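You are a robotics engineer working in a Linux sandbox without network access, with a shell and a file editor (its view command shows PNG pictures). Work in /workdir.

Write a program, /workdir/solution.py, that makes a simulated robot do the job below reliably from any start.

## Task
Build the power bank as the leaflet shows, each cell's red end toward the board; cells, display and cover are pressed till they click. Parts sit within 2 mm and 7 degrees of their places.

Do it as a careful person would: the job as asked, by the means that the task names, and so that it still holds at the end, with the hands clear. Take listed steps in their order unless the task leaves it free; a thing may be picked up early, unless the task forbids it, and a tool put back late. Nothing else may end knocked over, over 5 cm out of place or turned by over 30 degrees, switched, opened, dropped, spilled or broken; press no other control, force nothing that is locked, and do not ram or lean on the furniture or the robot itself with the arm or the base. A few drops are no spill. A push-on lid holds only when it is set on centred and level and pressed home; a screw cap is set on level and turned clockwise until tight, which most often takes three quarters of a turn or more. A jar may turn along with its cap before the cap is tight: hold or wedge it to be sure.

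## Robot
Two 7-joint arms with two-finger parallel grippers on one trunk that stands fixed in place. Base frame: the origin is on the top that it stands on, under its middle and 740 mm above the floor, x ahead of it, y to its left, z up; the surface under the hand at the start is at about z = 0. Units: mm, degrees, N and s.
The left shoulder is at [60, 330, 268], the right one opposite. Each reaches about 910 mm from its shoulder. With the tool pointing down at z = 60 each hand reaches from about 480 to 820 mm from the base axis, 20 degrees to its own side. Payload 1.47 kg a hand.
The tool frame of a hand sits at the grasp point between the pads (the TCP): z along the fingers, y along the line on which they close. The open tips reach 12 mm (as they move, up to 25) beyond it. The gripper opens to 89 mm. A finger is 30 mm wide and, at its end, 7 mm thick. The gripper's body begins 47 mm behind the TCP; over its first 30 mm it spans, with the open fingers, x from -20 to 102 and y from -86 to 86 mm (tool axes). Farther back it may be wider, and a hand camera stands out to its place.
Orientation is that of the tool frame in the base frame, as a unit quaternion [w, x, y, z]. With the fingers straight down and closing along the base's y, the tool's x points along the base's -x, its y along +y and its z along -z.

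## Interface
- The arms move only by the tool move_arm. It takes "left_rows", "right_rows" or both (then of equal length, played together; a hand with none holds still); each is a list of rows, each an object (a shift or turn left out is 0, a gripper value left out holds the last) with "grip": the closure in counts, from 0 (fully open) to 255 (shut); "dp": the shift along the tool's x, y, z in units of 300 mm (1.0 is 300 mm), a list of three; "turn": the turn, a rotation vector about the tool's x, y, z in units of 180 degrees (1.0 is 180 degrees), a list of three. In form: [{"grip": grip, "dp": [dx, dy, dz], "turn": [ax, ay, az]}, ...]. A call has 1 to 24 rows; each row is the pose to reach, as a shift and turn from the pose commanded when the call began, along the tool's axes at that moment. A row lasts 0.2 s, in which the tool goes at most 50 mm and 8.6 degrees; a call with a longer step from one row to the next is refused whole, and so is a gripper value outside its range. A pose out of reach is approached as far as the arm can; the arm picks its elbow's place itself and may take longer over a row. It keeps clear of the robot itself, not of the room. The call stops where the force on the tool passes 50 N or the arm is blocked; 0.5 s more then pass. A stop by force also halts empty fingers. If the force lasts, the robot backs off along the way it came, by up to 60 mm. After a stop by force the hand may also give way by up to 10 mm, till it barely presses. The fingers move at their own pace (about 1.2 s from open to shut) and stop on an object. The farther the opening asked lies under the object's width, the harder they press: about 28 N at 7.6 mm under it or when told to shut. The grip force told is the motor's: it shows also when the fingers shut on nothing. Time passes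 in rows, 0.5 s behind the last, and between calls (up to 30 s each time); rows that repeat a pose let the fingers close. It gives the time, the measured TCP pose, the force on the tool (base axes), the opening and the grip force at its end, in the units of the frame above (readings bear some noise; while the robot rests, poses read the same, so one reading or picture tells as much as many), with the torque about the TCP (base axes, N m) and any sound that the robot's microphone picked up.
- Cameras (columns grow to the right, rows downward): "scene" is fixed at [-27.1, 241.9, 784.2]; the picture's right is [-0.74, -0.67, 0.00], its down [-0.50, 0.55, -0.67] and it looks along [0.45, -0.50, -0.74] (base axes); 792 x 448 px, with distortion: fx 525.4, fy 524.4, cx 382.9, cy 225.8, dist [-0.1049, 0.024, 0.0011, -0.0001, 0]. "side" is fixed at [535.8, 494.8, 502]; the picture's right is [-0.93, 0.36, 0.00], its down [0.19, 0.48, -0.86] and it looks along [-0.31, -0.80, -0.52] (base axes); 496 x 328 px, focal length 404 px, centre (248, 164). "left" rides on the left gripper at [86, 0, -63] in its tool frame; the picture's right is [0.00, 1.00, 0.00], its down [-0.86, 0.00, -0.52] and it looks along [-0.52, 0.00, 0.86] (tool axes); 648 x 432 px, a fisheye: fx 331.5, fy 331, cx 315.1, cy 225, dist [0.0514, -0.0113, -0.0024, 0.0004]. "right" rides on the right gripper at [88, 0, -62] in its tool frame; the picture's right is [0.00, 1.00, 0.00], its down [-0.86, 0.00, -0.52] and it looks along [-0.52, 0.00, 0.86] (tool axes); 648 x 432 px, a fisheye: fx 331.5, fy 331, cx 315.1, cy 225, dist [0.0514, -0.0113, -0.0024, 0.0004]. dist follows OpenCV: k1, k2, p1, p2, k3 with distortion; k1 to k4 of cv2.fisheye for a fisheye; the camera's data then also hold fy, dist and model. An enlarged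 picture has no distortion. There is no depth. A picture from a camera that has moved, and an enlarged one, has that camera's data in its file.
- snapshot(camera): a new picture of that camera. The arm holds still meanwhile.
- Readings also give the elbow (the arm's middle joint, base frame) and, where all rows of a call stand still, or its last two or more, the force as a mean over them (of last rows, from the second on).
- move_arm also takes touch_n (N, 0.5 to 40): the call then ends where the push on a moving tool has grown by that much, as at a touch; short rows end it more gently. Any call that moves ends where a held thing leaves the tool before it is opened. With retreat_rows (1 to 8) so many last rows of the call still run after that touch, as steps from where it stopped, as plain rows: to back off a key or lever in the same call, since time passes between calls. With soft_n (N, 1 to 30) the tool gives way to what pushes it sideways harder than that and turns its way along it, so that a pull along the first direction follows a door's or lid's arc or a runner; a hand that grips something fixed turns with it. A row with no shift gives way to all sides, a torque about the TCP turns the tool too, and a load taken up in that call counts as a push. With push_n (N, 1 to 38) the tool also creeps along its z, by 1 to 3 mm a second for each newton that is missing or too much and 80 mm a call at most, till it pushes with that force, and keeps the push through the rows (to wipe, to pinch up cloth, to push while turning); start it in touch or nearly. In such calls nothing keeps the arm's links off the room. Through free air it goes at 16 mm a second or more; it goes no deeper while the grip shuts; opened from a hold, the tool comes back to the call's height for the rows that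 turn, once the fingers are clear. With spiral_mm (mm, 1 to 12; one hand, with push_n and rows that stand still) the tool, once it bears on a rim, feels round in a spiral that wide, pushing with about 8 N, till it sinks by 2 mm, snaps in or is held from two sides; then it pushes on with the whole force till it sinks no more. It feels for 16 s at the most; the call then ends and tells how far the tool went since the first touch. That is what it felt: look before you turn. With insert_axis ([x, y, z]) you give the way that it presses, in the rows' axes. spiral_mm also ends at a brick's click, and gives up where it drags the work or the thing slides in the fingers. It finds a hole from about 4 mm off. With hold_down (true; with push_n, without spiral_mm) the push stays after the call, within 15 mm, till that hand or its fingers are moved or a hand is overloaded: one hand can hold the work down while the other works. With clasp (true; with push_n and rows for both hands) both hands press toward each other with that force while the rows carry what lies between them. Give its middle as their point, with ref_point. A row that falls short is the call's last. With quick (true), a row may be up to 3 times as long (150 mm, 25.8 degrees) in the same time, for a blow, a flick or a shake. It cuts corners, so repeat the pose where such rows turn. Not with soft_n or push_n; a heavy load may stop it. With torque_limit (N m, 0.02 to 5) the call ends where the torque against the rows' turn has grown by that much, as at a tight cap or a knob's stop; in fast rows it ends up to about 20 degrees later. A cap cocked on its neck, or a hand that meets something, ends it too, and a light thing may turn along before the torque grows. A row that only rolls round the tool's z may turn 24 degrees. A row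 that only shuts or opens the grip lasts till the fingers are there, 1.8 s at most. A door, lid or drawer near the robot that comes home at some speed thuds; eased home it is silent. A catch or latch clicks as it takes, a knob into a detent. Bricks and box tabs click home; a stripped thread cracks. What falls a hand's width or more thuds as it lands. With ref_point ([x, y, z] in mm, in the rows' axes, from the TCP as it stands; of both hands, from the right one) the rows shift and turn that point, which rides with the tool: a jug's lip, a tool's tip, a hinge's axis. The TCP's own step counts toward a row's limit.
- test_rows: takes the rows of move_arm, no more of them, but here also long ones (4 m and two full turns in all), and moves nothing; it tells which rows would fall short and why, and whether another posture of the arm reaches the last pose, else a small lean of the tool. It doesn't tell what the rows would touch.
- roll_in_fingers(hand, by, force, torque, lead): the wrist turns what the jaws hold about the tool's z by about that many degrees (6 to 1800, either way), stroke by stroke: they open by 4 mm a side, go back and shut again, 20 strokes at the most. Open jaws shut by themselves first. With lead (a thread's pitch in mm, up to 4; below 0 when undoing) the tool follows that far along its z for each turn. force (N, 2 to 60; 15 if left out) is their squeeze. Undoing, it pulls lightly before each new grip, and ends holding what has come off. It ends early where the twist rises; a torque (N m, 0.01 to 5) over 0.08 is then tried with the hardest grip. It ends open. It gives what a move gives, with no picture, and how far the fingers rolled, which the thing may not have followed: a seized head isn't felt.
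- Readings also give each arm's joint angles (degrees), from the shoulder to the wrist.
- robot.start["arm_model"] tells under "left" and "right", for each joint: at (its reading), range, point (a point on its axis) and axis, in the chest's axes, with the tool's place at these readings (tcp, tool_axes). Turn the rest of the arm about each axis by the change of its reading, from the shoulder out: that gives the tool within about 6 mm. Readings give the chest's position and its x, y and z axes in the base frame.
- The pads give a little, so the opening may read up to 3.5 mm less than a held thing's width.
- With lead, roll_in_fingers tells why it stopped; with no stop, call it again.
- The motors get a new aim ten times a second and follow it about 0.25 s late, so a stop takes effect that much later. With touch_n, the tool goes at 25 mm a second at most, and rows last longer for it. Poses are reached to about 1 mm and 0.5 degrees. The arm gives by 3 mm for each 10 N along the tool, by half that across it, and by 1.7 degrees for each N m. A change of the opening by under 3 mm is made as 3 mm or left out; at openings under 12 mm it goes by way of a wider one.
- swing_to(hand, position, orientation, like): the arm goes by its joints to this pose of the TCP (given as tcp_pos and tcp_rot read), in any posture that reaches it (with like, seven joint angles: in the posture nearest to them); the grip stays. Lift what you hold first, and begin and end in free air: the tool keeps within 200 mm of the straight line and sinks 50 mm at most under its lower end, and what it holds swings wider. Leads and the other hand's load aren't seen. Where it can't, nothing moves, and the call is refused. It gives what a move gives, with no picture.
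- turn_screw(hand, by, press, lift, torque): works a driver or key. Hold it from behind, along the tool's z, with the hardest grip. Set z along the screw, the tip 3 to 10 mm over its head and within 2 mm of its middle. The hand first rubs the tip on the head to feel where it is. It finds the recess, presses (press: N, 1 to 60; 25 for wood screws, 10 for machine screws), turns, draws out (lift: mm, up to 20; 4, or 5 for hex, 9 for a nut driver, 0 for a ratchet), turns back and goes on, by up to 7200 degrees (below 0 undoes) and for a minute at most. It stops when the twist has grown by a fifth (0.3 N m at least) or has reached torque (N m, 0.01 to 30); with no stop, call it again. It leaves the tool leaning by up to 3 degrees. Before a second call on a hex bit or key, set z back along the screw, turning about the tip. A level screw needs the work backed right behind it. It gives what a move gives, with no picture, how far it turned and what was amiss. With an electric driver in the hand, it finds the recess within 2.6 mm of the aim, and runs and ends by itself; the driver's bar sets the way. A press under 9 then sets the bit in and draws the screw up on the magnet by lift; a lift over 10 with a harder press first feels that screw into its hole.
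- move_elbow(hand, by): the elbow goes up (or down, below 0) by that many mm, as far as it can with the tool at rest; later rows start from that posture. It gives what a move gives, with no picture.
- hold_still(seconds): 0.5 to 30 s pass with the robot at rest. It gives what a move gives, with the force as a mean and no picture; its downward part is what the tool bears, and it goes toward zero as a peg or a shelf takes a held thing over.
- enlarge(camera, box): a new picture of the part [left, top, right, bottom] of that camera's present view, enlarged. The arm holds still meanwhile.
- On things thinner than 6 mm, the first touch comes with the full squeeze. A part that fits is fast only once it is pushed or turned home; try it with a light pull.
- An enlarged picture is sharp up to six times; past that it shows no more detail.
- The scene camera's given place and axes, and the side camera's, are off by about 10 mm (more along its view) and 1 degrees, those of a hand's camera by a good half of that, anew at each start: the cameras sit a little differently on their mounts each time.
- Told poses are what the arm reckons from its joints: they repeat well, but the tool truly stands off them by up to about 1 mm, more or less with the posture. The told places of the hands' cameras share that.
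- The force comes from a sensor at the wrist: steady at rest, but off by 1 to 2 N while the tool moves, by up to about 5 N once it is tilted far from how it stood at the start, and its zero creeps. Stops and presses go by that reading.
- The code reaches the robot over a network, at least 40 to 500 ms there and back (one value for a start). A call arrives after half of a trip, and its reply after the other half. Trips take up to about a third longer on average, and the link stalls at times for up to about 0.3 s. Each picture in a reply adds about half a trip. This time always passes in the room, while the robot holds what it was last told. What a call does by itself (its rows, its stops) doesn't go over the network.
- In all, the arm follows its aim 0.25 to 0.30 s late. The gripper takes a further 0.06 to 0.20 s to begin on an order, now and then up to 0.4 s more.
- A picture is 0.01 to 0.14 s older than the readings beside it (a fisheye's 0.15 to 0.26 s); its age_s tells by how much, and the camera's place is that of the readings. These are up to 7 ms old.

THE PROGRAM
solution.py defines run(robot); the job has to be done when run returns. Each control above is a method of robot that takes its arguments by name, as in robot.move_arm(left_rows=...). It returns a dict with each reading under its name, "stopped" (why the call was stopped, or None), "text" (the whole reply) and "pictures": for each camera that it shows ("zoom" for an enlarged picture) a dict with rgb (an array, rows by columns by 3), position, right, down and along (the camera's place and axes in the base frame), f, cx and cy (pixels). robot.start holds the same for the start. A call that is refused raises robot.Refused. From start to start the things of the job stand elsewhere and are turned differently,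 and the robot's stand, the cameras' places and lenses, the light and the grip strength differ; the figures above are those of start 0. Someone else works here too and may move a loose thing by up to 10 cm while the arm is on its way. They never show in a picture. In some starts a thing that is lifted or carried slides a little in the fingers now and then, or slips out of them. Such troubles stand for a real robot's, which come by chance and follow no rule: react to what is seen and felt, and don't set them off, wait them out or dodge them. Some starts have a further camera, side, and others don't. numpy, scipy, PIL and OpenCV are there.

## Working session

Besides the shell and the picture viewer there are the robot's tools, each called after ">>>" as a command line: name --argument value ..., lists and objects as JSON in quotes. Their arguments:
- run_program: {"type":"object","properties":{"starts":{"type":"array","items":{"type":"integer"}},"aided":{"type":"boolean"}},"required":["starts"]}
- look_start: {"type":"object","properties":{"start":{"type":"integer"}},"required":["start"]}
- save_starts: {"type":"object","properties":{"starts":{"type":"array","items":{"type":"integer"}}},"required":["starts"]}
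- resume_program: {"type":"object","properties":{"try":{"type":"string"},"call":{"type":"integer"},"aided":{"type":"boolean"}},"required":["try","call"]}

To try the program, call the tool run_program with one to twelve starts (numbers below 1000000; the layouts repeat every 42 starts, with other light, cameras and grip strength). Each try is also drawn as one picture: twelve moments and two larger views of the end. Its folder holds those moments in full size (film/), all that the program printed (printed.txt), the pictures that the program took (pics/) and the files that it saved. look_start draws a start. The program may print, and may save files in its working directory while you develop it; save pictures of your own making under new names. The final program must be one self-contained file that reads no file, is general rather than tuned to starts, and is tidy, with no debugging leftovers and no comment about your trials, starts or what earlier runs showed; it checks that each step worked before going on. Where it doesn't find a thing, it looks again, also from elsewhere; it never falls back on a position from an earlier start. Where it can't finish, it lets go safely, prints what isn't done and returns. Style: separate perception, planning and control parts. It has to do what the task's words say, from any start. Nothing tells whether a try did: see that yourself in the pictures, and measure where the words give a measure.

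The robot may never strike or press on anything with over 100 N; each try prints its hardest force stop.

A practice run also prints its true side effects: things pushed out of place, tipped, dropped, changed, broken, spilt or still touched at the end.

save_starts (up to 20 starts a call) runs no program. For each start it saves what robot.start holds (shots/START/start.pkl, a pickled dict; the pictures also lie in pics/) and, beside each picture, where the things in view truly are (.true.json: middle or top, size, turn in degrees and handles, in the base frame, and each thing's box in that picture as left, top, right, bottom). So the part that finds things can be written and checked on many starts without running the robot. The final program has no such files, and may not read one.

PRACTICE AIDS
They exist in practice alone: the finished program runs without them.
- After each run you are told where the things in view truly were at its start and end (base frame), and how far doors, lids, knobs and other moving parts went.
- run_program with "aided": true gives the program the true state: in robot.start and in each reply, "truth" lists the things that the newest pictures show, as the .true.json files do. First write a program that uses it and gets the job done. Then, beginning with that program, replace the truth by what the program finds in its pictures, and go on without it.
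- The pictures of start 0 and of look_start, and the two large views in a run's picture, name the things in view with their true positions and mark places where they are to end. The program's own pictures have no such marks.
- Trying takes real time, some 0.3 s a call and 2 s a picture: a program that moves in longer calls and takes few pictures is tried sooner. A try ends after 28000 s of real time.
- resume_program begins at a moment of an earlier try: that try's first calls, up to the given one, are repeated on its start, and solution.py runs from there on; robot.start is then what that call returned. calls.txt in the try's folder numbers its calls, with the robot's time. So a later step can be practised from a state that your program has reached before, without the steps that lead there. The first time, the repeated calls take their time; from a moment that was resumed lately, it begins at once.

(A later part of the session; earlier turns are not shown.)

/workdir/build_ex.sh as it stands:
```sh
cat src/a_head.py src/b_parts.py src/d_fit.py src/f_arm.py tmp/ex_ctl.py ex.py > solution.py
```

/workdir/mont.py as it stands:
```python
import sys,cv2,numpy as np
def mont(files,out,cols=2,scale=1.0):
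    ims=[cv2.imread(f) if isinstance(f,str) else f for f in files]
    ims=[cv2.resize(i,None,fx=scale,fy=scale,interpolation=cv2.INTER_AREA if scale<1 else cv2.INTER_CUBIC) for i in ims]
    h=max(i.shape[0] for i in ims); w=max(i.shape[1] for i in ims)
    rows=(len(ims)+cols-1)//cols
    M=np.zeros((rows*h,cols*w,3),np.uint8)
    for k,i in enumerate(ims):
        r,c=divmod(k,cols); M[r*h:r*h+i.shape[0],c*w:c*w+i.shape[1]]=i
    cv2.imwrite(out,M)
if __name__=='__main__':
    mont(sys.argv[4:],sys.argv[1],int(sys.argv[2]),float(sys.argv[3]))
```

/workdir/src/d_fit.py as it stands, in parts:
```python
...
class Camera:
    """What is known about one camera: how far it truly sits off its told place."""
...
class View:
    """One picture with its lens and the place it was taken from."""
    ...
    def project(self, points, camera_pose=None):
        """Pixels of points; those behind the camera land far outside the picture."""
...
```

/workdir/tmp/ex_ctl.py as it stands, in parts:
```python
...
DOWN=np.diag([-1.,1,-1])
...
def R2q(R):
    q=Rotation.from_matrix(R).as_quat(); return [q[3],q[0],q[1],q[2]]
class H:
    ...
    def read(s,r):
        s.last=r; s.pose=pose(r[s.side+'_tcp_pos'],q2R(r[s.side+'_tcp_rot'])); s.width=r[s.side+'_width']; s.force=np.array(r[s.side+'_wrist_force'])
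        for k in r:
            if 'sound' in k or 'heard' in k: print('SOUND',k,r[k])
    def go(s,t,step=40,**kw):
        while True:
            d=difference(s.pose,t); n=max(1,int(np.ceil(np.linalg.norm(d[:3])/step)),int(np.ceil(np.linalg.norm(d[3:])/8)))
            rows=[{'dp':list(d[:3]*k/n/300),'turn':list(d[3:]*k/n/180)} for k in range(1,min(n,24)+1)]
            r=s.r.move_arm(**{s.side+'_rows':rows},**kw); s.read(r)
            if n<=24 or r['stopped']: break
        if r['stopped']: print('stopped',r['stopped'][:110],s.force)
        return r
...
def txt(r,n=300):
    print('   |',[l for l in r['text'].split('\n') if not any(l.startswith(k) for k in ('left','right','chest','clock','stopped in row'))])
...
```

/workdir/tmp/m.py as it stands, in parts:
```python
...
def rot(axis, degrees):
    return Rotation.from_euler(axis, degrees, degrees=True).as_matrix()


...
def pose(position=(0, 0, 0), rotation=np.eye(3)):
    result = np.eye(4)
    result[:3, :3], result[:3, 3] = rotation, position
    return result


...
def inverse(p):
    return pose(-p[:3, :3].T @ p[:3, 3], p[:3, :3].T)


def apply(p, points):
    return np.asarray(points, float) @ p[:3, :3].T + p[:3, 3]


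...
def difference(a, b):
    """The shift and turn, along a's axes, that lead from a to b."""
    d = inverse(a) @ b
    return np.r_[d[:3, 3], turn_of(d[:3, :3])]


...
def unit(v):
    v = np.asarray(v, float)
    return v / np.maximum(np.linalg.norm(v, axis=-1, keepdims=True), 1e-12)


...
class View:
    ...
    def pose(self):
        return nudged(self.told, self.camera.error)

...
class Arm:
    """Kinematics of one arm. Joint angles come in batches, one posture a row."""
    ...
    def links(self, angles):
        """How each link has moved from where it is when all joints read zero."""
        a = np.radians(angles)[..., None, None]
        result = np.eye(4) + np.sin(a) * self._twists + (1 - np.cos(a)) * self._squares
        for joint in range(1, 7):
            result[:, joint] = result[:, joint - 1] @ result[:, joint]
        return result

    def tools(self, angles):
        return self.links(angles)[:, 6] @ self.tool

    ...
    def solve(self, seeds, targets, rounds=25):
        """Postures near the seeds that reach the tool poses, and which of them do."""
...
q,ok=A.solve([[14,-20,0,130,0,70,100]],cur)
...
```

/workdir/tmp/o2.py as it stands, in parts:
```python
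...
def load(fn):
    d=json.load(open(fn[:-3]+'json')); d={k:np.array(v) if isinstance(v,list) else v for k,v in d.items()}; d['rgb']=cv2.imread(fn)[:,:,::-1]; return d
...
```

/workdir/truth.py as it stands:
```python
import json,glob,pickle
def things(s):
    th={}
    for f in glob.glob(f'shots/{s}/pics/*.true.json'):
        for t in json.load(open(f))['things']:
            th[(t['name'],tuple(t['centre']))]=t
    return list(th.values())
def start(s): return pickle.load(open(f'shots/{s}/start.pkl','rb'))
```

>>> resume_program --try "012_start23" --call 164 --aided true

```text
start 23: the program ran to its end; ended at 246 s after 48 calls; force stops 1, the hardest at 50 N; side effects: none; picture: runs/013_start23/film.png
truly, at the start (base frame, mm): power bank case middle [362.0, -138.0, 10.0], turned -90.0 degrees; charger board middle [288.0, 98.0, 14.0], turned -106.0 degrees; purple cell middle [182.0, -104.0, 9.0], turned -38.0 degrees; purple cell middle [255.0, -258.0, 9.0], turned 15.0 degrees; purple cell middle [264.0, -171.0, 9.0], turned -94.0 degrees; purple cell middle [436.0, -391.0, 11.0], turned -151.0 degrees; charge display middle [359.0, 78.0, 14.0], turned -106.0 degrees; power bank cover middle [454.0, -138.0, 10.0], turned -90.0 degrees; small parts mat middle [321.0, 88.0, 5.0], turned -106.0 degrees; cell mat middle [384.0, -332.0, 4.0], turned -97.0 degrees; scrap tray middle [399.0, 213.0, 11.0], turned -90.0 degrees; power bank leaflet middle [631.0, -91.0, 133.0], turned -93.0 degrees; black work mat middle [404.0, -138.0, 2.0], turned -90.0 degrees; phone cover middle [369.0, 398.0, 29.0], turned -90.0 degrees
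truly, at the end (base frame, mm): power bank case middle [369.0, -134.0, 10.0], turned -90.0 degrees; charger board middle [370.0, -63.0, 14.0], turned -90.0 degrees; purple cell middle [140.0, -139.0, 9.0], turned -43.0 degrees; purple cell middle [248.0, -231.0, 9.0], turned 15.0 degrees; purple cell middle [359.0, -113.0, 14.0], turned -90.0 degrees; purple cell middle [380.0, -184.0, 14.0], turned -91.0 degrees; charge display middle [370.0, -67.0, 19.0], turned -90.0 degrees; power bank cover middle [369.0, -134.0, 20.0], turned -91.0 degrees; black work mat middle [406.0, -137.0, 2.0], turned -90.0 degrees; cell mat middle [384.0, -332.0, 4.0], turned -97.0 degrees; small parts mat middle [321.0, 88.0, 5.0], turned -106.0 degrees; power bank leaflet middle [631.0, -91.0, 133.0], turned -93.0 degrees; phone cover middle [369.0, 398.0, 29.0], turned -90.0 degrees; scrap tray middle [399.0, 213.0, 11.0], turned -90.0 degrees; blue battery middle [429.0, 590.0, 14.0], turned -90.0 degrees; green parts mat middle [389.0, 590.0, 5.0], turned -90.0 degrees
swing [ -8.   2.  34. 132.  -2.  46. -63.] [-9.1, 2.6, 35.2, 132.0, -2.1, 46.0, -62.6]
cover q=0.92 n=358 [ 454.46 -136.21    2.22] yaw -89.97 tilt 0.07 
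46.8 27.1 [ 0.3 -0.5  0.5]
held1 q=0.86 n=320 [ 452.86 -135.     46.64] yaw -90.13 tilt 0.19 [-0.71 -1.09  0.02  0.06 -0.11 -0.17]
case q=0.72 n=332 [ 363.08 -135.99    1.72] yaw -90.57 tilt 0.07 [-0.2   0.4  -0.38 -0.    0.02  0.12]
above [ -0.07  -0.07 -15.14   0.19  -0.12   0.09]
down True [-0.11  0.1  -1.64  0.19 -0.12  0.09] [ 0.1 -0.6  0.5]
opened 56.0 [ 0.  -0.6  0.5]
   | ['hardest press of base, trunk or arm so far: 42 N', 'stops so far: 4, the hardest at 50 N']
set q=0.96 n=358 [ 362.5  -137.25   13.04] yaw -90.77 tilt 0.21 [ 1.07 -0.15  1.14  0.03 -0.22 -0.08]
press 0 3 [-0.88  0.68 -2.99 -0.03  0.05  0.12] [-0.4 -0.5  1.1]
press 0 8 [-0.88  0.88 -2.99 -0.03  0.05  0.12] [ 0.1 -1.   1.3]
press 0 15 [-0.67  1.08 -2.89 -0.03  0.05 -0.04] [-0.6 -1.3  3.2]
SOUND heard snap
press 0 25 [-0.58  0.88 -1.59 -0.11  0.13  0.12] [ 0.4 -0.8  3.8]
press 0 35 [-0.07  1.87 -1.68 -0.11  0.13 -0.04] [-0.6 -1.2  5.2]
press -60 3 [-0.28  0.35 -1.75  0.05 -0.03 -0.04] [-0.2 -0.9  0.7]
press -60 8 [-0.18  0.45 -1.75  0.05 -0.03 -0.04] [-0.5 -0.8  1.5]
press -60 15 [ 0.02  0.65 -1.65  0.05 -0.03 -0.04] [-0.8 -0.8  2.2]
press -60 25 [ 0.33  0.85 -1.65 -0.03 -0.11 -0.04] [-0.3 -0.9  3.9]
press -60 35 [ 0.94  1.94 -0.65 -0.28 -0.19  0.12] [-7.9 -5.8 31.9]
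press 60 3 [-1.64 -3.79 -1.72  0.45  0.05  0.45] [ 0.2 -0.7  1. ]
press 60 8 [-1.74 -3.69 -1.62  0.45  0.05  0.45] [-0.1 -1.   1.5]
press 60 15 [-1.63 -3.29 -1.62  0.45  0.05  0.45] [-0.7 -1.   2.4]
press 60 25 [-1.63 -2.79 -1.62  0.29  0.05  0.45] [ 0.  -0.7  3.3]
press 60 35 [-1.62 -2.59 -1.52  0.45  0.05  0.45] [-1.5 -1.3  4.7]
seated q=0.97 n=358 [ 369.09 -133.     12.  ] yaw -90.58 tilt 0.11 [-3.27  6.39  0.09 -0.01 -0.13  0.11]
   truth power bank cover [369.0, -134.0, 20.0] -91.0 0 [13.0, 26.0]
   truth phone cover [369.0, 398.0, 29.0] -90.0 0 [24.0, 34.0]
   truth power bank case [369.0, -134.0, 10.0] -90.0 0 [3.0, 16.0]
```

```bash
cd /workdir; cat runs/013_start23/printed.txt; python3 mont.py tmp/a.png 5 0.48 runs/013_start23/pics/*zoom.png; cat runs/013_start23/calls.txt | tail -1
```

```text
swing [ -8.   2.  34. 132.  -2.  46. -63.] [-9.1, 2.6, 35.2, 132.0, -2.1, 46.0, -62.6]
cover q=0.92 n=358 [ 454.46 -136.21    2.22] yaw -89.97 tilt 0.07 
46.8 27.1 [ 0.3 -0.5  0.5]
held1 q=0.86 n=320 [ 452.86 -135.     46.64] yaw -90.13 tilt 0.19 [-0.71 -1.09  0.02  0.06 -0.11 -0.17]
case q=0.72 n=332 [ 363.08 -135.99    1.72] yaw -90.57 tilt 0.07 [-0.2   0.4  -0.38 -0.    0.02  0.12]
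above [ -0.07  -0.07 -15.14   0.19  -0.12   0.09]
down True [-0.11  0.1  -1.64  0.19 -0.12  0.09] [ 0.1 -0.6  0.5]
opened 56.0 [ 0.  -0.6  0.5]
   | ['hardest press of base, trunk or arm so far: 42 N', 'stops so far: 4, the hardest at 50 N']
set q=0.96 n=358 [ 362.5  -137.25   13.04] yaw -90.77 tilt 0.21 [ 1.07 -0.15  1.14  0.03 -0.22 -0.08]
press 0 3 [-0.88  0.68 -2.99 -0.03  0.05  0.12] [-0.4 -0.5  1.1]
press 0 8 [-0.88  0.88 -2.99 -0.03  0.05  0.12] [ 0.1 -1.   1.3]
press 0 15 [-0.67  1.08 -2.89 -0.03  0.05 -0.04] [-0.6 -1.3  3.2]
SOUND heard snap
press 0 25 [-0.58  0.88 -1.59 -0.11  0.13  0.12] [ 0.4 -0.8  3.8]
press 0 35 [-0.07  1.87 -1.68 -0.11  0.13 -0.04] [-0.6 -1.2  5.2]
press -60 3 [-0.28  0.35 -1.75  0.05 -0.03 -0.04] [-0.2 -0.9  0.7]
press -60 8 [-0.18  0.45 -1.75  0.05 -0.03 -0.04] [-0.5 -0.8  1.5]
press -60 15 [ 0.02  0.65 -1.65  0.05 -0.03 -0.04] [-0.8 -0.8  2.2]
press -60 25 [ 0.33  0.85 -1.65 -0.03 -0.11 -0.04] [-0.3 -0.9  3.9]
press -60 35 [ 0.94  1.94 -0.65 -0.28 -0.19  0.12] [-7.9 -5.8 31.9]
press 60 3 [-1.64 -3.79 -1.72  0.45  0.05  0.45] [ 0.2 -0.7  1. ]
press 60 8 [-1.74 -3.69 -1.62  0.45  0.05  0.45] [-0.1 -1.   1.5]
press 60 15 [-1.63 -3.29 -1.62  0.45  0.05  0.45] [-0.7 -1.   2.4]
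press 60 25 [-1.63 -2.79 -1.62  0.29  0.05  0.45] [ 0.  -0.7  3.3]
press 60 35 [-1.62 -2.59 -1.52  0.45  0.05  0.45] [-1.5 -1.3  4.7]
seated q=0.97 n=358 [ 369.09 -133.     12.  ] yaw -90.58 tilt 0.11 [-3.27  6.39  0.09 -0.01 -0.13  0.11]
   truth power bank cover [369.0, -134.0, 20.0] -91.0 0 [13.0, 26.0]
   truth phone cover [369.0, 398.0, 29.0] -90.0 0 [24.0, 34.0]
   truth power bank case [369.0, -134.0, 10.0] -90.0 0 [3.0, 16.0]
212 245.5 s snapshot
```

```bash
cd /workdir; cat > ex.py <<'E'
def run(robot):
    L=H(robot,'left'); A=H(robot,'right'); arm=Arm(robot.start,'right'); la=Arm(robot.start,'left')
    def sw(h,a,p,R,seed,dry=False):
        t=pose(p,R); q,ok=a.solve([seed],t)
        c=h.last['clock']
        try:
            r=robot.swing_to(hand=h.side,position=list(p),orientation=R2q(R),like=list(q[0])); h.read(r)
            print('swing',p,ok,np.round(q[0]),np.round(r[h.side+'_joint angles']),'%.1fs'%(r['clock']-c),r['stopped']); txt(r)
        except robot.Refused as e: print('refused',p,ok,np.round(q[0]),e)
    sw(L,la,[250,680,250],rot('z',-120)@DOWN,[-60,0,0,110,0,70,0])
    robot.snapshot(camera='scene')
    sw(A,arm,[400,-150,200],rot('z',180)@DOWN,[-10,0,30,110,0,70,0])
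    def test(t):
        d=difference(A.pose,t); r=robot.test_rows(right_rows=[{'dp':list(d[:3]/300),'turn':list(d[3:]/180)}]); print(np.round(t[:3,3]),{k:v for k,v in r.items() if k not in('text','pictures','truth')})
    test(pose([640,-100,60],rot('z',180)@DOWN))
    test(pose([400,-490,60],rot('z',180)@DOWN))
    test(pose([90,-50,40],rot('z',180)@DOWN))
    test(pose([170,-330,40],rot('z',180)@DOWN))
    test(pose([400,-150,-20],rot('z',180)@DOWN))
    sw(A,arm,[640,-100,60],rot('z',180)@DOWN,[-10,0,30,110,0,70,0])
    sw(A,arm,[400,-490,100],rot('z',180)@DOWN,[-10,0,30,110,0,70,0])
    sw(A,arm,[300,-150,200],rot('z',180)@DOWN,[90,-40,-50,150,0,70,0])
    sw(A,arm,[400,-150,200],rot('z',180)@DOWN,[-10,0,30,110,0,70,0])
    sw(A,arm,[400,-150,200],rot('z',30)@DOWN,[-10,0,30,110,0,70,170])
    sw(A,arm,[400,-150,200],rot('z',0)@DOWN,[-10,0,30,110,0,70,-170])
E
sh build_ex.sh
```

```text
(no output)
```

>>> run_program --starts '[23]'

```text
start 23: the program ran to its end; ended at 30 s after 16 calls; force stops 2, the hardest at 50 N; side effects: none; picture: runs/014_start23/film.png
truly, at the start (base frame, mm): power bank case middle [362.0, -138.0, 10.0], turned -90.0 degrees; charger board middle [288.0, 98.0, 14.0], turned -106.0 degrees; purple cell middle [182.0, -104.0, 9.0], turned -38.0 degrees; purple cell middle [255.0, -258.0, 9.0], turned 15.0 degrees; purple cell middle [264.0, -171.0, 9.0], turned -94.0 degrees; purple cell middle [436.0, -391.0, 11.0], turned -151.0 degrees; charge display middle [359.0, 78.0, 14.0], turned -106.0 degrees; power bank cover middle [454.0, -138.0, 10.0], turned -90.0 degrees; small parts mat middle [321.0, 88.0, 5.0], turned -106.0 degrees; cell mat middle [384.0, -332.0, 4.0], turned -97.0 degrees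; scrap tray middle [399.0, 213.0, 11.0], turned -90.0 degrees; power bank leaflet middle [631.0, -91.0, 133.0], turned -93.0 degrees; black work mat middle [404.0, -138.0, 2.0], turned -90.0 degrees; phone cover middle [369.0, 398.0, 29.0], turned -90.0 degrees
truly, at the end (base frame, mm): power bank case middle [362.0, -138.0, 10.0], turned -90.0 degrees; charger board middle [288.0, 98.0, 14.0], turned -106.0 degrees; purple cell middle [182.0, -104.0, 9.0], turned -38.0 degrees; purple cell middle [255.0, -258.0, 9.0], turned 15.0 degrees; purple cell middle [264.0, -171.0, 9.0], turned -94.0 degrees; purple cell middle [436.0, -391.0, 11.0], turned -151.0 degrees; charge display middle [359.0, 78.0, 14.0], turned -106.0 degrees; power bank cover middle [454.0, -138.0, 10.0], turned -90.0 degrees; black work mat middle [404.0, -138.0, 2.0], turned -90.0 degrees; cell mat middle [384.0, -332.0, 4.0], turned -97.0 degrees; power bank leaflet middle [674.0, -93.0, 133.0], turned -90.0 degrees; green parts mat middle [389.0, 590.0, 5.0], turned -90.0 degrees; blue battery middle [429.0, 590.0, 14.0], turned -90.0 degrees; small parts mat middle [321.0, 88.0, 5.0], turned -106.0 degrees; phone cover middle [369.0, 398.0, 29.0], turned -90.0 degrees; scrap tray middle [399.0, 213.0, 11.0], turned -90.0 degrees
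 90. -50.  40.] {'stopped': None, 'every row is in reach': ''}
[ 170. -330.   40.] {'stopped': None, 'right hand would fall short': 'row 1 (row 1: joint 2, 4 at its end (1 is at the shoulder); short by 65.0 mm and 0.0 degrees; no clear posture reaches the last pose from here; it does with the tool turned by [0.0, 15.0, 0.0] degrees about the base axes)'}
[ 400. -150.  -20.] {'stopped': None, 'every row is in reach': ''}
swing [640, -100, 60] [ True] [  1.  44.  27.  87. -22.  55.  35.] [  1.  31.  27.  97. -15.  54.  32.] 3.3s stopped (right hand): the force on the tool passed its limit at 50 N (the readings are from after the stop); the commanded pose is now the measured one
   | ['stops so far: 1, the hardest at 50 N', 'stopped (right hand): the force on the tool passed its limit at 50 N (the readings are from after the stop); the commanded pose is now the measured one']
swing [400, -490, 100] [ True] [-33.  -6.   7. 147.   1.  39. -26.] [-23.   4.  12. 133.  -4.  43. -10.] 1.9s stopped (right hand): the force on the tool passed its limit at 50 N (the readings are from after the stop); the commanded pose is now the measured one
   | ['stops so far: 2, the hardest at 50 N', 'stopped (right hand): the force on the tool passed its limit at 50 N (the readings are from after the stop); the commanded pose is now the measured one']
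swing [300, -150, 200] [ True] [ 62. -35. -23. 151. -15.  63.  50.] [ 29. -24.  -4. 146.  -8.  56.  30.] 3.0s stopped (right hand): the arm was blocked (forearm on something outside); the commanded pose is now the measured one
   | ['the right forearm leant on something, up to 112 N', 'hardest press of base, trunk or arm so far: 62 N', 'stops so far: 3, the hardest at 50 N', 'stopped (right hand): the arm was blocked (forearm on something outside); the commanded pose is now the measured one']
swing [400, -150, 200] [ True] [ -7. -17.  33. 137.  11.  58.  19.] [ -8. -17.  34. 136.  11.  58.  19.] 1.7s None
   | ['hardest press of base, trunk or arm so far: 62 N', 'stops so far: 3, the hardest at 50 N']
swing [400, -150, 200] [ True] [ -7. -17.  33. 137.  11.  58. 169.] [ -7. -17.  33. 137.  11.  58. 169.] 4.0s None
   | ['hardest press of base, trunk or arm so far: 62 N', 'stops so far: 3, the hardest at 50 N']
swing [400, -150, 200] [ True] [  -7.  -17.   33.  137.   11.   58. -161.] [  -2.  -16.   28.  137.    9.   58. -160.] 7.3s None
   | ['hardest press of base, trunk or arm so far: 62 N', 'stops so far: 3, the hardest at 50 N']
```

```bash
cd /workdir; cat runs/014_start23/printed.txt
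```

```text
swing [250, 680, 250] [ True] [-61. -14.  -1. 128.  -0.  66.  -1.] [-57. -14.  -4. 128.  -1.  66.  -1.] 4.4s None
   | []
swing [400, -150, 200] [ True] [ -7. -17.  33. 137.  11.  58.  19.] [ -7. -17.  33. 137.  11.  58.  19.] 8.5s None
   | []
[ 640. -100.   60.] {'stopped': None, 'every row is in reach': ''}
[ 400. -490.   60.] {'stopped': None, 'every row is in reach': ''}
[ 90. -50.  40.] {'stopped': None, 'every row is in reach': ''}
[ 170. -330.   40.] {'stopped': None, 'right hand would fall short': 'row 1 (row 1: joint 2, 4 at its end (1 is at the shoulder); short by 65.0 mm and 0.0 degrees; no clear posture reaches the last pose from here; it does with the tool turned by [0.0, 15.0, 0.0] degrees about the base axes)'}
[ 400. -150.  -20.] {'stopped': None, 'every row is in reach': ''}
swing [640, -100, 60] [ True] [  1.  44.  27.  87. -22.  55.  35.] [  1.  31.  27.  97. -15.  54.  32.] 3.3s stopped (right hand): the force on the tool passed its limit at 50 N (the readings are from after the stop); the commanded pose is now the measured one
   | ['stops so far: 1, the hardest at 50 N', 'stopped (right hand): the force on the tool passed its limit at 50 N (the readings are from after the stop); the commanded pose is now the measured one']
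swing [400, -490, 100] [ True] [-33.  -6.   7. 147.   1.  39. -26.] [-23.   4.  12. 133.  -4.  43. -10.] 1.9s stopped (right hand): the force on the tool passed its limit at 50 N (the readings are from after the stop); the commanded pose is now the measured one
   | ['stops so far: 2, the hardest at 50 N', 'stopped (right hand): the force on the tool passed its limit at 50 N (the readings are from after the stop); the commanded pose is now the measured one']
swing [300, -150, 200] [ True] [ 62. -35. -23. 151. -15.  63.  50.] [ 29. -24.  -4. 146.  -8.  56.  30.] 3.0s stopped (right hand): the arm was blocked (forearm on something outside); the commanded pose is now the measured one
   | ['the right forearm leant on something, up to 112 N', 'hardest press of base, trunk or arm so far: 62 N', 'stops so far: 3, the hardest at 50 N', 'stopped (right hand): the arm was blocked (forearm on something outside); the commanded pose is now the measured one']
swing [400, -150, 200] [ True] [ -7. -17.  33. 137.  11.  58.  19.] [ -8. -17.  34. 136.  11.  58.  19.] 1.7s None
   | ['hardest press of base, trunk or arm so far: 62 N', 'stops so far: 3, the hardest at 50 N']
swing [400, -150, 200] [ True] [ -7. -17.  33. 137.  11.  58. 169.] [ -7. -17.  33. 137.  11.  58. 169.] 4.0s None
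   | ['hardest press of base, trunk or arm so far: 62 N', 'stops so far: 3, the hardest at 50 N']
swing [400, -150, 200] [ True] [  -7.  -17.   33.  137.   11.   58. -161.] [  -2.  -16.   28.  137.    9.   58. -160.] 7.3s None
   | ['hardest press of base, trunk or arm so far: 62 N', 'stops so far: 3, the hardest at 50 N']
```

```bash
cd /workdir; cat > ex.py <<'E'
def run(robot):
    L=H(robot,'left'); A=H(robot,'right'); arm=Arm(robot.start,'right'); la=Arm(robot.start,'left')
    def sw(h,a,t,seed):
        q,ok=a.solve([seed],t)
        r=robot.swing_to(hand=h.side,position=list(t[:3,3]),orientation=R2q(t[:3,:3]),like=list(q[0])); h.read(r)
        print('swing',ok,np.round(q[0]),np.round(r[h.side+'_joint angles']),r['stopped'])
    def aim(eye,at):
        along=unit(np.array(at,float)-eye); right=unit(np.cross(along,[0,0,1])); down=np.cross(along,right)
        return pose(eye,np.c_[right,down,along])@inverse(L.mount)
    out=[]
    sw(L,la,aim([330,330,520],[200,-330,380]),[0,-30,0,110,0,70,0])
    for q in ([0,-10,0,110,0,80,0],[45,-10,0,110,0,80,0],[80,-5,0,140,0,45,90],[-20,0,60,120,0,60,0]):
        sw(A,arm,arm.tools(np.array([q],float))[0],q)
        for c in ('left','scene','side'):
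            try: r=robot.snapshot(camera=c)
            except robot.Refused: continue
            out.append((c,r['pictures'][c],r['right_joint angles'],r['left_joint angles']))
    pickle.dump(out,open('arm.pkl','wb'))
E
sh build_ex.sh; cat src/a_head.py src/f_arm.py > tmp/m.py; cat >> tmp/m.py <<'E'
import sys; sys.path.insert(0,'.')
from truth import *
np.set_printoptions(suppress=True,precision=0,linewidth=150)
d=start(23); A=Arm(d,'right')
for q in ([0,-10,0,110,0,80,0],[45,-10,0,110,0,80,0],[80,-5,0,140,0,45,90],[-20,0,60,120,0,60,0],[-23,4,12,133,-4,43,-10],[29,-24,-4,146,-8,56,30],[1,31,27,97,-15,54,32]):
    q=np.array([q],float); L=A.links(q)[0]; print(q,A.tools(q)[0,:3,3],A.tools(q)[0,:3,2]*100,A.tools(q)[0,:3,1]*100,apply(L[3],A.points[3]),L[3][:3,:3]@A.axes[3]*100)
E
python3 tmp/m.py
```

```text
[[  0. -10.   0. 110.   0.  80.   0.]] [ 488. -330.  336.] [   0.   -0. -100.] [  -0. -100.    0.] [  61. -330.  566.] [  0. 100.   0.]
[[ 45. -10.   0. 110.   0.  80.   0.]] [363. -28. 336.] [   0.    0. -100.] [ 71. -71.   0.] [  61. -329.  566.] [-71.  71.   0.]
[[ 80.  -5.   0. 140.   0.  45.  90.]] [130.  64. 130.] [   0.    0. -100.] [-17. -98.  -0.] [  65. -303.  565.] [-98.  17.   0.]
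[[-20.   0.  60. 120.   0.  60.   0.]] [416. -32. 210.] [   0.    0. -100.] [ 64. -77.   0.] [ 100. -296.  561.] [-64.  77.  -0.]
[[-23.   4.  12. 133.  -4.  43. -10.]] [ 490. -420.  113.] [  -0.   -3. -100.] [   3. -100.    3.] [ 130. -348.  557.] [19. 98.  1.]
[[ 29. -24.  -4. 146.  -8.  56.  30.]] [ 381. -201.  198.] [   7.   -6. -100.] [  -1. -100.    6.] [  -1. -368.  557.] [-43.  90.   3.]
[[  1.  31.  27.  97. -15.  54.  32.]] [601. -89. 121.] [   2.    4. -100.] [   2. -100.   -3.] [ 251. -303.  495.] [-40.  88.  23.]
```

>>> run_program --starts '[23]' --aided true

```text
start 23: the program crashed; ended at 1 s after 3 calls; force stops 0; side effects: none; picture: runs/015_start23/film.png
truly, at the start (base frame, mm): power bank case middle [362.0, -138.0, 10.0], turned -90.0 degrees; charger board middle [288.0, 98.0, 14.0], turned -106.0 degrees; purple cell middle [182.0, -104.0, 9.0], turned -38.0 degrees; purple cell middle [255.0, -258.0, 9.0], turned 15.0 degrees; purple cell middle [264.0, -171.0, 9.0], turned -94.0 degrees; purple cell middle [436.0, -391.0, 11.0], turned -151.0 degrees; charge display middle [359.0, 78.0, 14.0], turned -106.0 degrees; power bank cover middle [454.0, -138.0, 10.0], turned -90.0 degrees; small parts mat middle [321.0, 88.0, 5.0], turned -106.0 degrees; cell mat middle [384.0, -332.0, 4.0], turned -97.0 degrees; scrap tray middle [399.0, 213.0, 11.0], turned -90.0 degrees; power bank leaflet middle [631.0, -91.0, 133.0], turned -93.0 degrees; black work mat middle [404.0, -138.0, 2.0], turned -90.0 degrees; phone cover middle [369.0, 398.0, 29.0], turned -90.0 degrees
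truly, at the end (base frame, mm): power bank case middle [362.0, -138.0, 10.0], turned -90.0 degrees; charger board middle [288.0, 98.0, 14.0], turned -106.0 degrees; purple cell middle [182.0, -104.0, 9.0], turned -38.0 degrees; purple cell middle [255.0, -258.0, 9.0], turned 15.0 degrees; purple cell middle [264.0, -171.0, 9.0], turned -94.0 degrees; purple cell middle [436.0, -391.0, 11.0], turned -151.0 degrees; charge display middle [359.0, 78.0, 14.0], turned -106.0 degrees; power bank cover middle [454.0, -138.0, 10.0], turned -90.0 degrees; small parts mat middle [321.0, 88.0, 5.0], turned -106.0 degrees; cell mat middle [384.0, -332.0, 4.0], turned -97.0 degrees; scrap tray middle [399.0, 213.0, 11.0], turned -90.0 degrees; power bank leaflet middle [631.0, -91.0, 133.0], turned -93.0 degrees; black work mat middle [404.0, -138.0, 2.0], turned -90.0 degrees; phone cover middle [369.0, 398.0, 29.0], turned -90.0 degrees
Traceback (most recent call last):
  File "solution.py", line 625, in run
    sw(L,la,aim([330,330,520],[200,-330,380]),[0,-30,0,110,0,70,0])
    ~~^^^^^^^^^^^^^^^^^^^^^^^^^^^^^^^^^^^^^^^^^^^^^^^^^^^^^^^^^^^^^
  File "solution.py", line 619, in sw
    r=robot.swing_to(hand=h.side,position=list(t[:3,3]),orientation=R2q(t[:3,:3]),like=list(q[0])); h.read(r)
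Refused: it found no way there; nothing moved
```

```bash
cd /workdir; cat runs/015_start23/printed.txt; ls runs/015_start23/pics/*.png; python3 mont.py tmp/a.png 3 0.8 $(ls runs/015_start23/pics/*.png | grep -v 000_)
```

```text
Traceback (most recent call last):
  File "solution.py", line 625, in run
    sw(L,la,aim([330,330,520],[200,-330,380]),[0,-30,0,110,0,70,0])
    ~~^^^^^^^^^^^^^^^^^^^^^^^^^^^^^^^^^^^^^^^^^^^^^^^^^^^^^^^^^^^^^
  File "solution.py", line 619, in sw
    r=robot.swing_to(hand=h.side,position=list(t[:3,3]),orientation=R2q(t[:3,:3]),like=list(q[0])); h.read(r)
Refused: it found no way there; nothing moved
runs/015_start23/pics/000_left.png
runs/015_start23/pics/000_right.png
runs/015_start23/pics/000_scene.png
runs/015_start23/pics/000_side.png
runs/015_start23/pics/001_left.png
runs/015_start23/pics/002_right.png
```

```bash
cd /workdir; python3 - <<'E'
s=open('ex.py').read()
s=s.replace("sw(L,la,aim([330,330,520],[200,-330,380]),[0,-30,0,110,0,70,0])","sw(L,la,pose([400,330,330],rot('z',-90)@DOWN),[0,-10,0,110,0,70,-90]); L.go(pose([400,280,380],rot('z',-105)@DOWN@rot('y',-52))); print(L.last['left_joint angles'],L.pose[:3,3])")
open('ex.py','w').write(s)
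E
sh build_ex.sh
```

```text
(no output)
```

>>> run_program --starts '[23]' --aided true

```text
start 23: the program crashed; ended at 13 s after 6 calls; force stops 0; side effects: none; picture: runs/016_start23/film.png
truly, at the start (base frame, mm): power bank case middle [362.0, -138.0, 10.0], turned -90.0 degrees; charger board middle [288.0, 98.0, 14.0], turned -106.0 degrees; purple cell middle [182.0, -104.0, 9.0], turned -38.0 degrees; purple cell middle [255.0, -258.0, 9.0], turned 15.0 degrees; purple cell middle [264.0, -171.0, 9.0], turned -94.0 degrees; purple cell middle [436.0, -391.0, 11.0], turned -151.0 degrees; charge display middle [359.0, 78.0, 14.0], turned -106.0 degrees; power bank cover middle [454.0, -138.0, 10.0], turned -90.0 degrees; small parts mat middle [321.0, 88.0, 5.0], turned -106.0 degrees; cell mat middle [384.0, -332.0, 4.0], turned -97.0 degrees; scrap tray middle [399.0, 213.0, 11.0], turned -90.0 degrees; power bank leaflet middle [631.0, -91.0, 133.0], turned -93.0 degrees; black work mat middle [404.0, -138.0, 2.0], turned -90.0 degrees; phone cover middle [369.0, 398.0, 29.0], turned -90.0 degrees
truly, at the end (base frame, mm): power bank case middle [362.0, -138.0, 10.0], turned -90.0 degrees; charger board middle [288.0, 98.0, 14.0], turned -106.0 degrees; purple cell middle [182.0, -104.0, 9.0], turned -38.0 degrees; purple cell middle [255.0, -258.0, 9.0], turned 15.0 degrees; purple cell middle [264.0, -171.0, 9.0], turned -94.0 degrees; purple cell middle [436.0, -391.0, 11.0], turned -151.0 degrees; charge display middle [359.0, 78.0, 14.0], turned -106.0 degrees; power bank cover middle [454.0, -138.0, 10.0], turned -90.0 degrees; cell mat middle [384.0, -332.0, 4.0], turned -97.0 degrees; phone cover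 middle [369.0, 398.0, 29.0], turned -90.0 degrees; power bank leaflet middle [631.0, -91.0, 133.0], turned -93.0 degrees; scrap tray middle [399.0, 213.0, 11.0], turned -90.0 degrees; orange phone leaflet middle [633.0, 398.0, 133.0], turned -90.0 degrees; black work mat middle [404.0, -138.0, 2.0], turned -90.0 degrees; small parts mat middle [321.0, 88.0, 5.0], turned -106.0 degrees
swing [ True] [ 23. -29. -18. 126.  -8.  82.  99.] [ 19. -28. -15. 126.  -7.  82.  97.] None
[29.3, -16.5, -44.1, 115.0, 35.1, 101.4, 63.7] [400.5 280.9 381.3]
swing [ True] [  0. -10.   0. 110.   0.  80.   0.] [ -5. -10.   4. 110.   1.  80.  -1.] None
Traceback (most recent call last):
  File "solution.py", line 631, in run
    out.append((c,r['pictures'][c],r['right_joint angles'],r['left_joint angles']))
                                   ~^^^^^^^^^^^^^^^^^^^^^^
KeyError: 'right_joint angles'
```

```bash
cd /workdir; cat runs/016_start23/printed.txt; python3 mont.py tmp/a.png 3 0.8 $(ls runs/016_start23/pics/*.png | grep -v 00[012]_)
```

```text
swing [ True] [ 23. -29. -18. 126.  -8.  82.  99.] [ 19. -28. -15. 126.  -7.  82.  97.] None
[29.3, -16.5, -44.1, 115.0, 35.1, 101.4, 63.7] [400.5 280.9 381.3]
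swing [ True] [  0. -10.   0. 110.   0.  80.   0.] [ -5. -10.   4. 110.   1.  80.  -1.] None
Traceback (most recent call last):
  File "solution.py", line 631, in run
    out.append((c,r['pictures'][c],r['right_joint angles'],r['left_joint angles']))
                                   ~^^^^^^^^^^^^^^^^^^^^^^
KeyError: 'right_joint angles'
```

```bash
cd /workdir; sed -i "s/r\['right_joint angles'\],r\['left_joint angles'\]))/A.last['right_joint angles'],A.last['left_joint angles']))/" ex.py; sh build_ex.sh
```

```text
(no output)
```

>>> run_program --starts '[23]' --aided true

```text
start 23: the program ran to its end; ended at 27 s after 20 calls; force stops 0; side effects: none; picture: runs/017_start23/film.png
truly, at the start (base frame, mm): power bank case middle [362.0, -138.0, 10.0], turned -90.0 degrees; charger board middle [288.0, 98.0, 14.0], turned -106.0 degrees; purple cell middle [182.0, -104.0, 9.0], turned -38.0 degrees; purple cell middle [255.0, -258.0, 9.0], turned 15.0 degrees; purple cell middle [264.0, -171.0, 9.0], turned -94.0 degrees; purple cell middle [436.0, -391.0, 11.0], turned -151.0 degrees; charge display middle [359.0, 78.0, 14.0], turned -106.0 degrees; power bank cover middle [454.0, -138.0, 10.0], turned -90.0 degrees; small parts mat middle [321.0, 88.0, 5.0], turned -106.0 degrees; cell mat middle [384.0, -332.0, 4.0], turned -97.0 degrees; scrap tray middle [399.0, 213.0, 11.0], turned -90.0 degrees; power bank leaflet middle [631.0, -91.0, 133.0], turned -93.0 degrees; black work mat middle [404.0, -138.0, 2.0], turned -90.0 degrees; phone cover middle [369.0, 398.0, 29.0], turned -90.0 degrees
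truly, at the end (base frame, mm): power bank case middle [362.0, -138.0, 10.0], turned -90.0 degrees; charger board middle [288.0, 98.0, 14.0], turned -106.0 degrees; purple cell middle [182.0, -104.0, 9.0], turned -38.0 degrees; purple cell middle [255.0, -258.0, 9.0], turned 15.0 degrees; purple cell middle [264.0, -171.0, 9.0], turned -94.0 degrees; purple cell middle [436.0, -391.0, 11.0], turned -151.0 degrees; charge display middle [359.0, 78.0, 14.0], turned -106.0 degrees; power bank cover middle [454.0, -138.0, 10.0], turned -90.0 degrees; black work mat middle [404.0, -138.0, 2.0], turned -90.0 degrees; power bank leaflet middle [631.0, -91.0, 133.0], turned -93.0 degrees; small parts mat middle [321.0, 88.0, 5.0], turned -106.0 degrees; scrap tray middle [399.0, 213.0, 11.0], turned -90.0 degrees; cell mat middle [384.0, -332.0, 4.0], turned -97.0 degrees; phone cover middle [369.0, 398.0, 29.0], turned -90.0 degrees; orange phone leaflet middle [633.0, 398.0, 133.0], turned -90.0 degrees
swing [ True] [ 23. -29. -18. 126.  -8.  82.  99.] [ 19. -28. -15. 126.  -7.  82.  97.] None
[29.3, -16.5, -44.1, 115.0, 35.1, 101.4, 63.7] [400.5 280.9 381.3]
swing [ True] [  0. -10.   0. 110.   0.  80.   0.] [ -5. -10.   4. 110.   1.  80.  -1.] None
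swing [ True] [ 45. -10.   0. 110.   0.  80.   0.] [ 45. -10.   0. 110.  -0.  80.  -0.] None
swing [ True] [ 80.  -5.   0. 140.   0.  45.  90.] [ 78.  -5.   2. 140.   0.  45.  90.] None
swing [ True] [-20.   0.  60. 120.   0.  60.   0.] [  6.   0.  34. 120.  -0.  60.   0.] None
```

```bash
cd /workdir; cat runs/017_start23/printed.txt; python3 mont.py tmp/a.png 3 0.8 $(ls runs/017_start23/pics/*.png | grep -v 00[012]_)
```

```text
swing [ True] [ 23. -29. -18. 126.  -8.  82.  99.] [ 19. -28. -15. 126.  -7.  82.  97.] None
[29.3, -16.5, -44.1, 115.0, 35.1, 101.4, 63.7] [400.5 280.9 381.3]
swing [ True] [  0. -10.   0. 110.   0.  80.   0.] [ -5. -10.   4. 110.   1.  80.  -1.] None
swing [ True] [ 45. -10.   0. 110.   0.  80.   0.] [ 45. -10.   0. 110.  -0.  80.  -0.] None
swing [ True] [ 80.  -5.   0. 140.   0.  45.  90.] [ 78.  -5.   2. 140.   0.  45.  90.] None
swing [ True] [-20.   0.  60. 120.   0.  60.   0.] [  6.   0.  34. 120.  -0.  60.   0.] None
```

View /workdir/tmp/a.png

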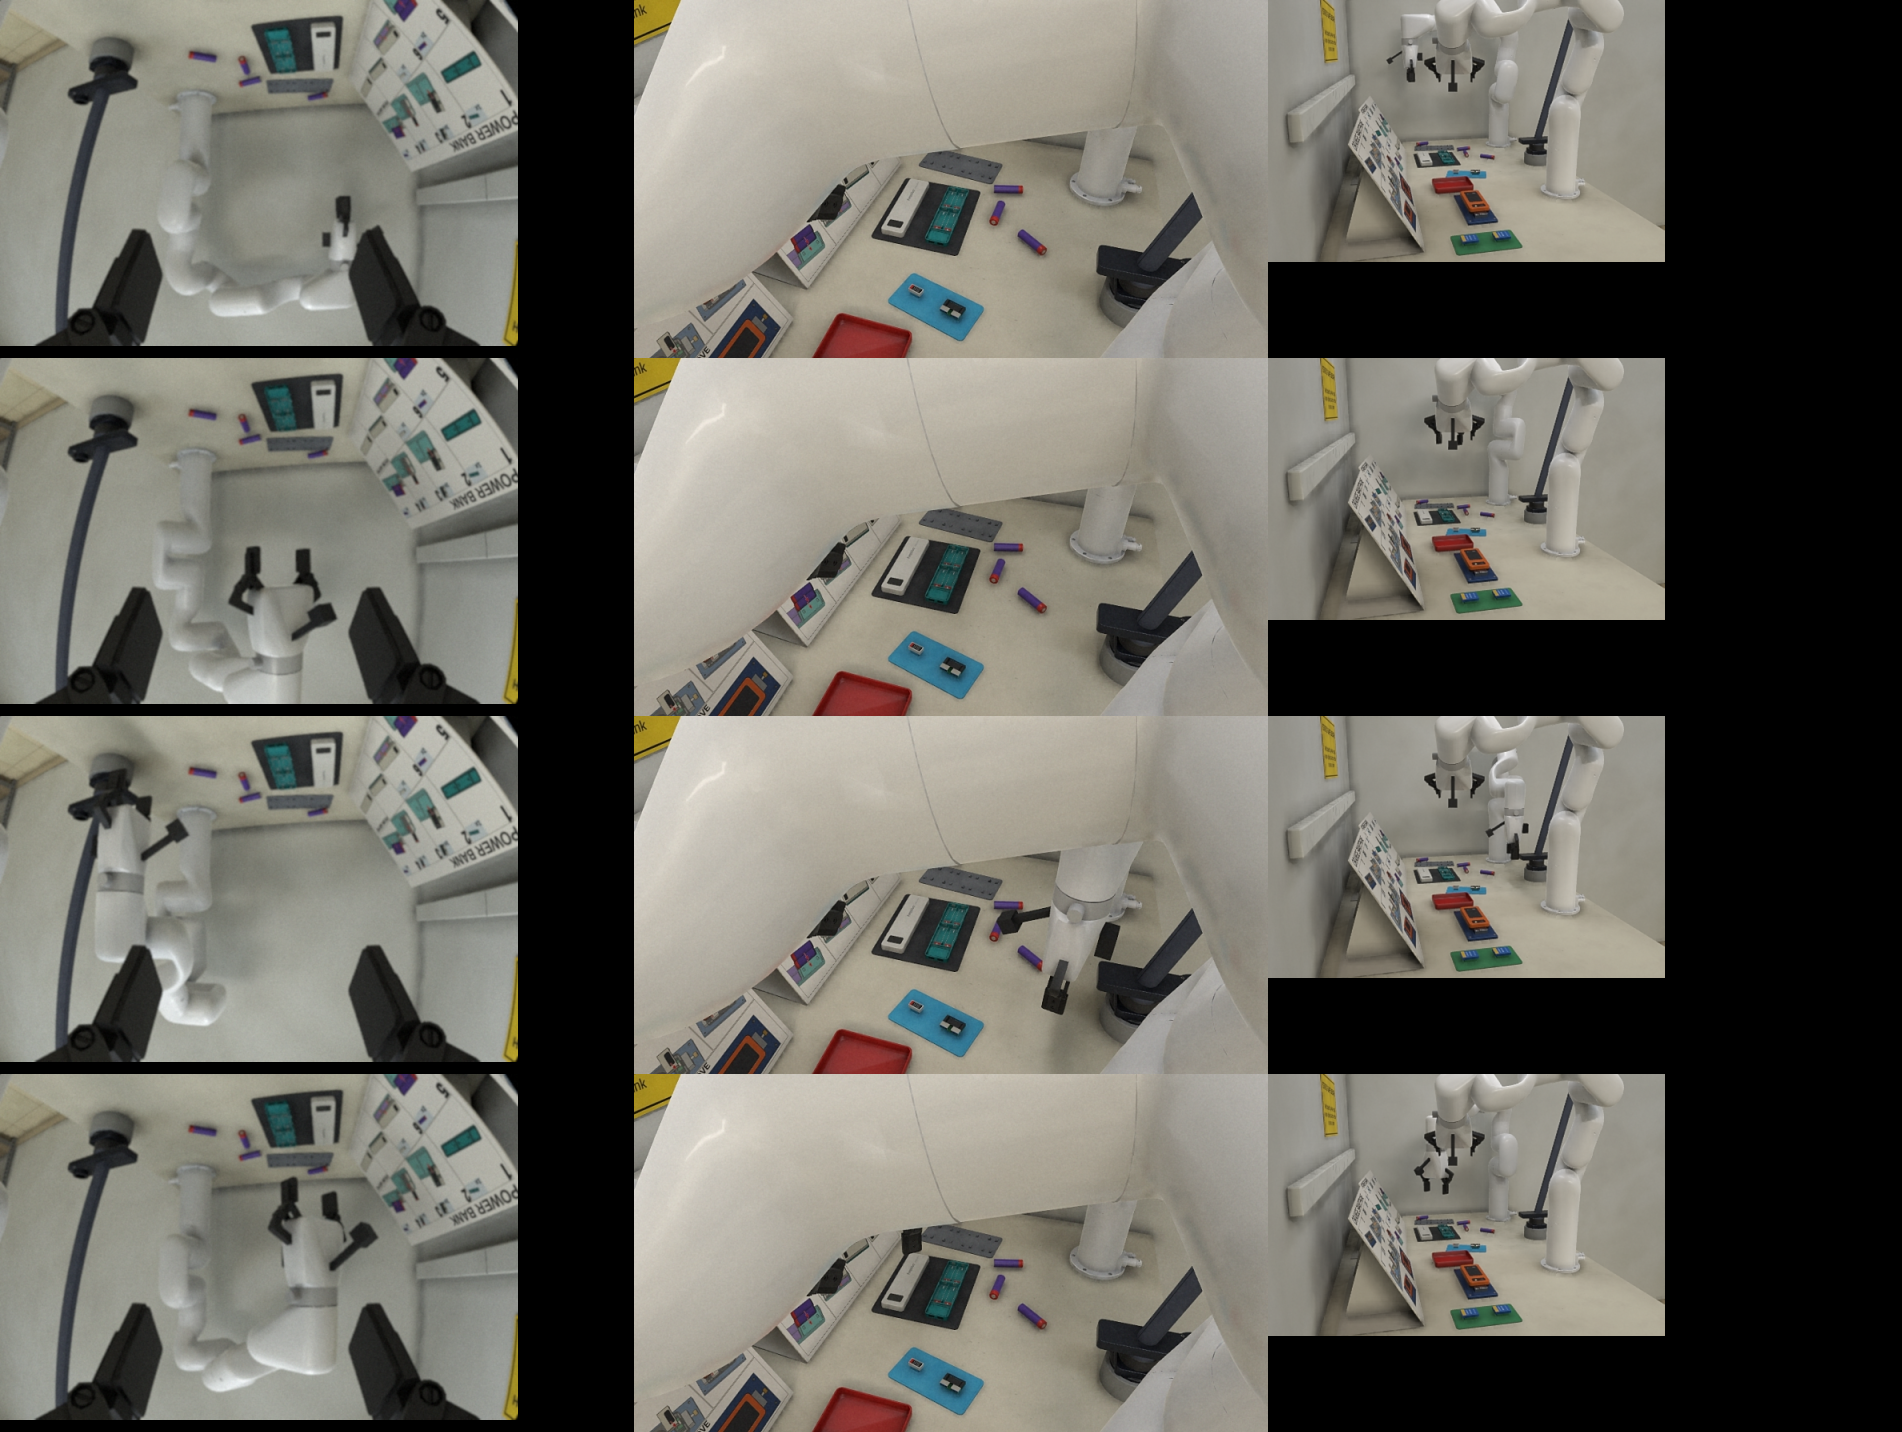

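```bash
cd /workdir; cat src/a_head.py src/b_parts.py src/d_fit.py src/f_arm.py > tmp/core.py; cat > tmp/ov.py <<'E'
import sys; sys.path.insert(0,'.'); sys.path.insert(0,'tmp')
from core import *
from truth import *
from mont import mont
d=start(23); A=Arm(d,'right')
CAPS=[(0,(0,0,-110),(0,0,0),50),(1,(0,65,0),(0,65,130),52),(1,(0,0,150),(0,0,200),48),(2,(10,0,220),(52,0,293),50),
(3,(52,-65,293),(0,-62,370),50),(3,(-25,-40,400),(-25,0,450),46),(4,(-25,0,470),(-25,10,530),44),(4,(-25,40,560),(-25,45,635),40),(5,(-25,0,635),(-101,0,620),46),(5,(-101,0,620),(-101,0,730),42)]
ims=[]
for c,p,q,ql in pickle.load(open('runs/017_start23/arm.pkl','rb')):
    if c=='scene': continue
    v=View(p,Camera()); S=3 if c=='side' else 2
    im=cv2.resize(v.rgb[...,::-1].copy(),None,fx=S,fy=S,interpolation=cv2.INTER_CUBIC); L=A.links(np.array([q]))[0]
    im=cv2.convertScaleAbs(im,alpha=1.8,beta=-120)
    m=np.zeros(im.shape[:2],np.uint8)
    for l,a,b,r in CAPS:
        for s in np.linspace(0,1,8):
            P=apply(L[l],A.shoulder+np.array(a)*(1-s)+np.array(b)*s); w=unit(P-v.pose[:3,3]); e1=unit(np.cross(w,[0,0,1])); e2=np.cross(w,e1); t=np.linspace(0,6.283,40)[:,None]
            u=(v.project(P+r*(e1*np.cos(t)+e2*np.sin(t)))+.5)*S
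            cv2.fillPoly(m,[u.astype(np.int32)],255)
    cs,_=cv2.findContours(m,cv2.RETR_LIST,cv2.CHAIN_APPROX_NONE); cv2.drawContours(im,cs,-1,(0,0,255),1)
    ims.append(cv2.rotate(im[100:,200:950],cv2.ROTATE_180) if c=='left' else im[:700,400:1150])
mont(ims[::2]+ims[1::2],'tmp/a.png',4,0.66)
E
python3 tmp/ov.py
```

```text
(no output)
```

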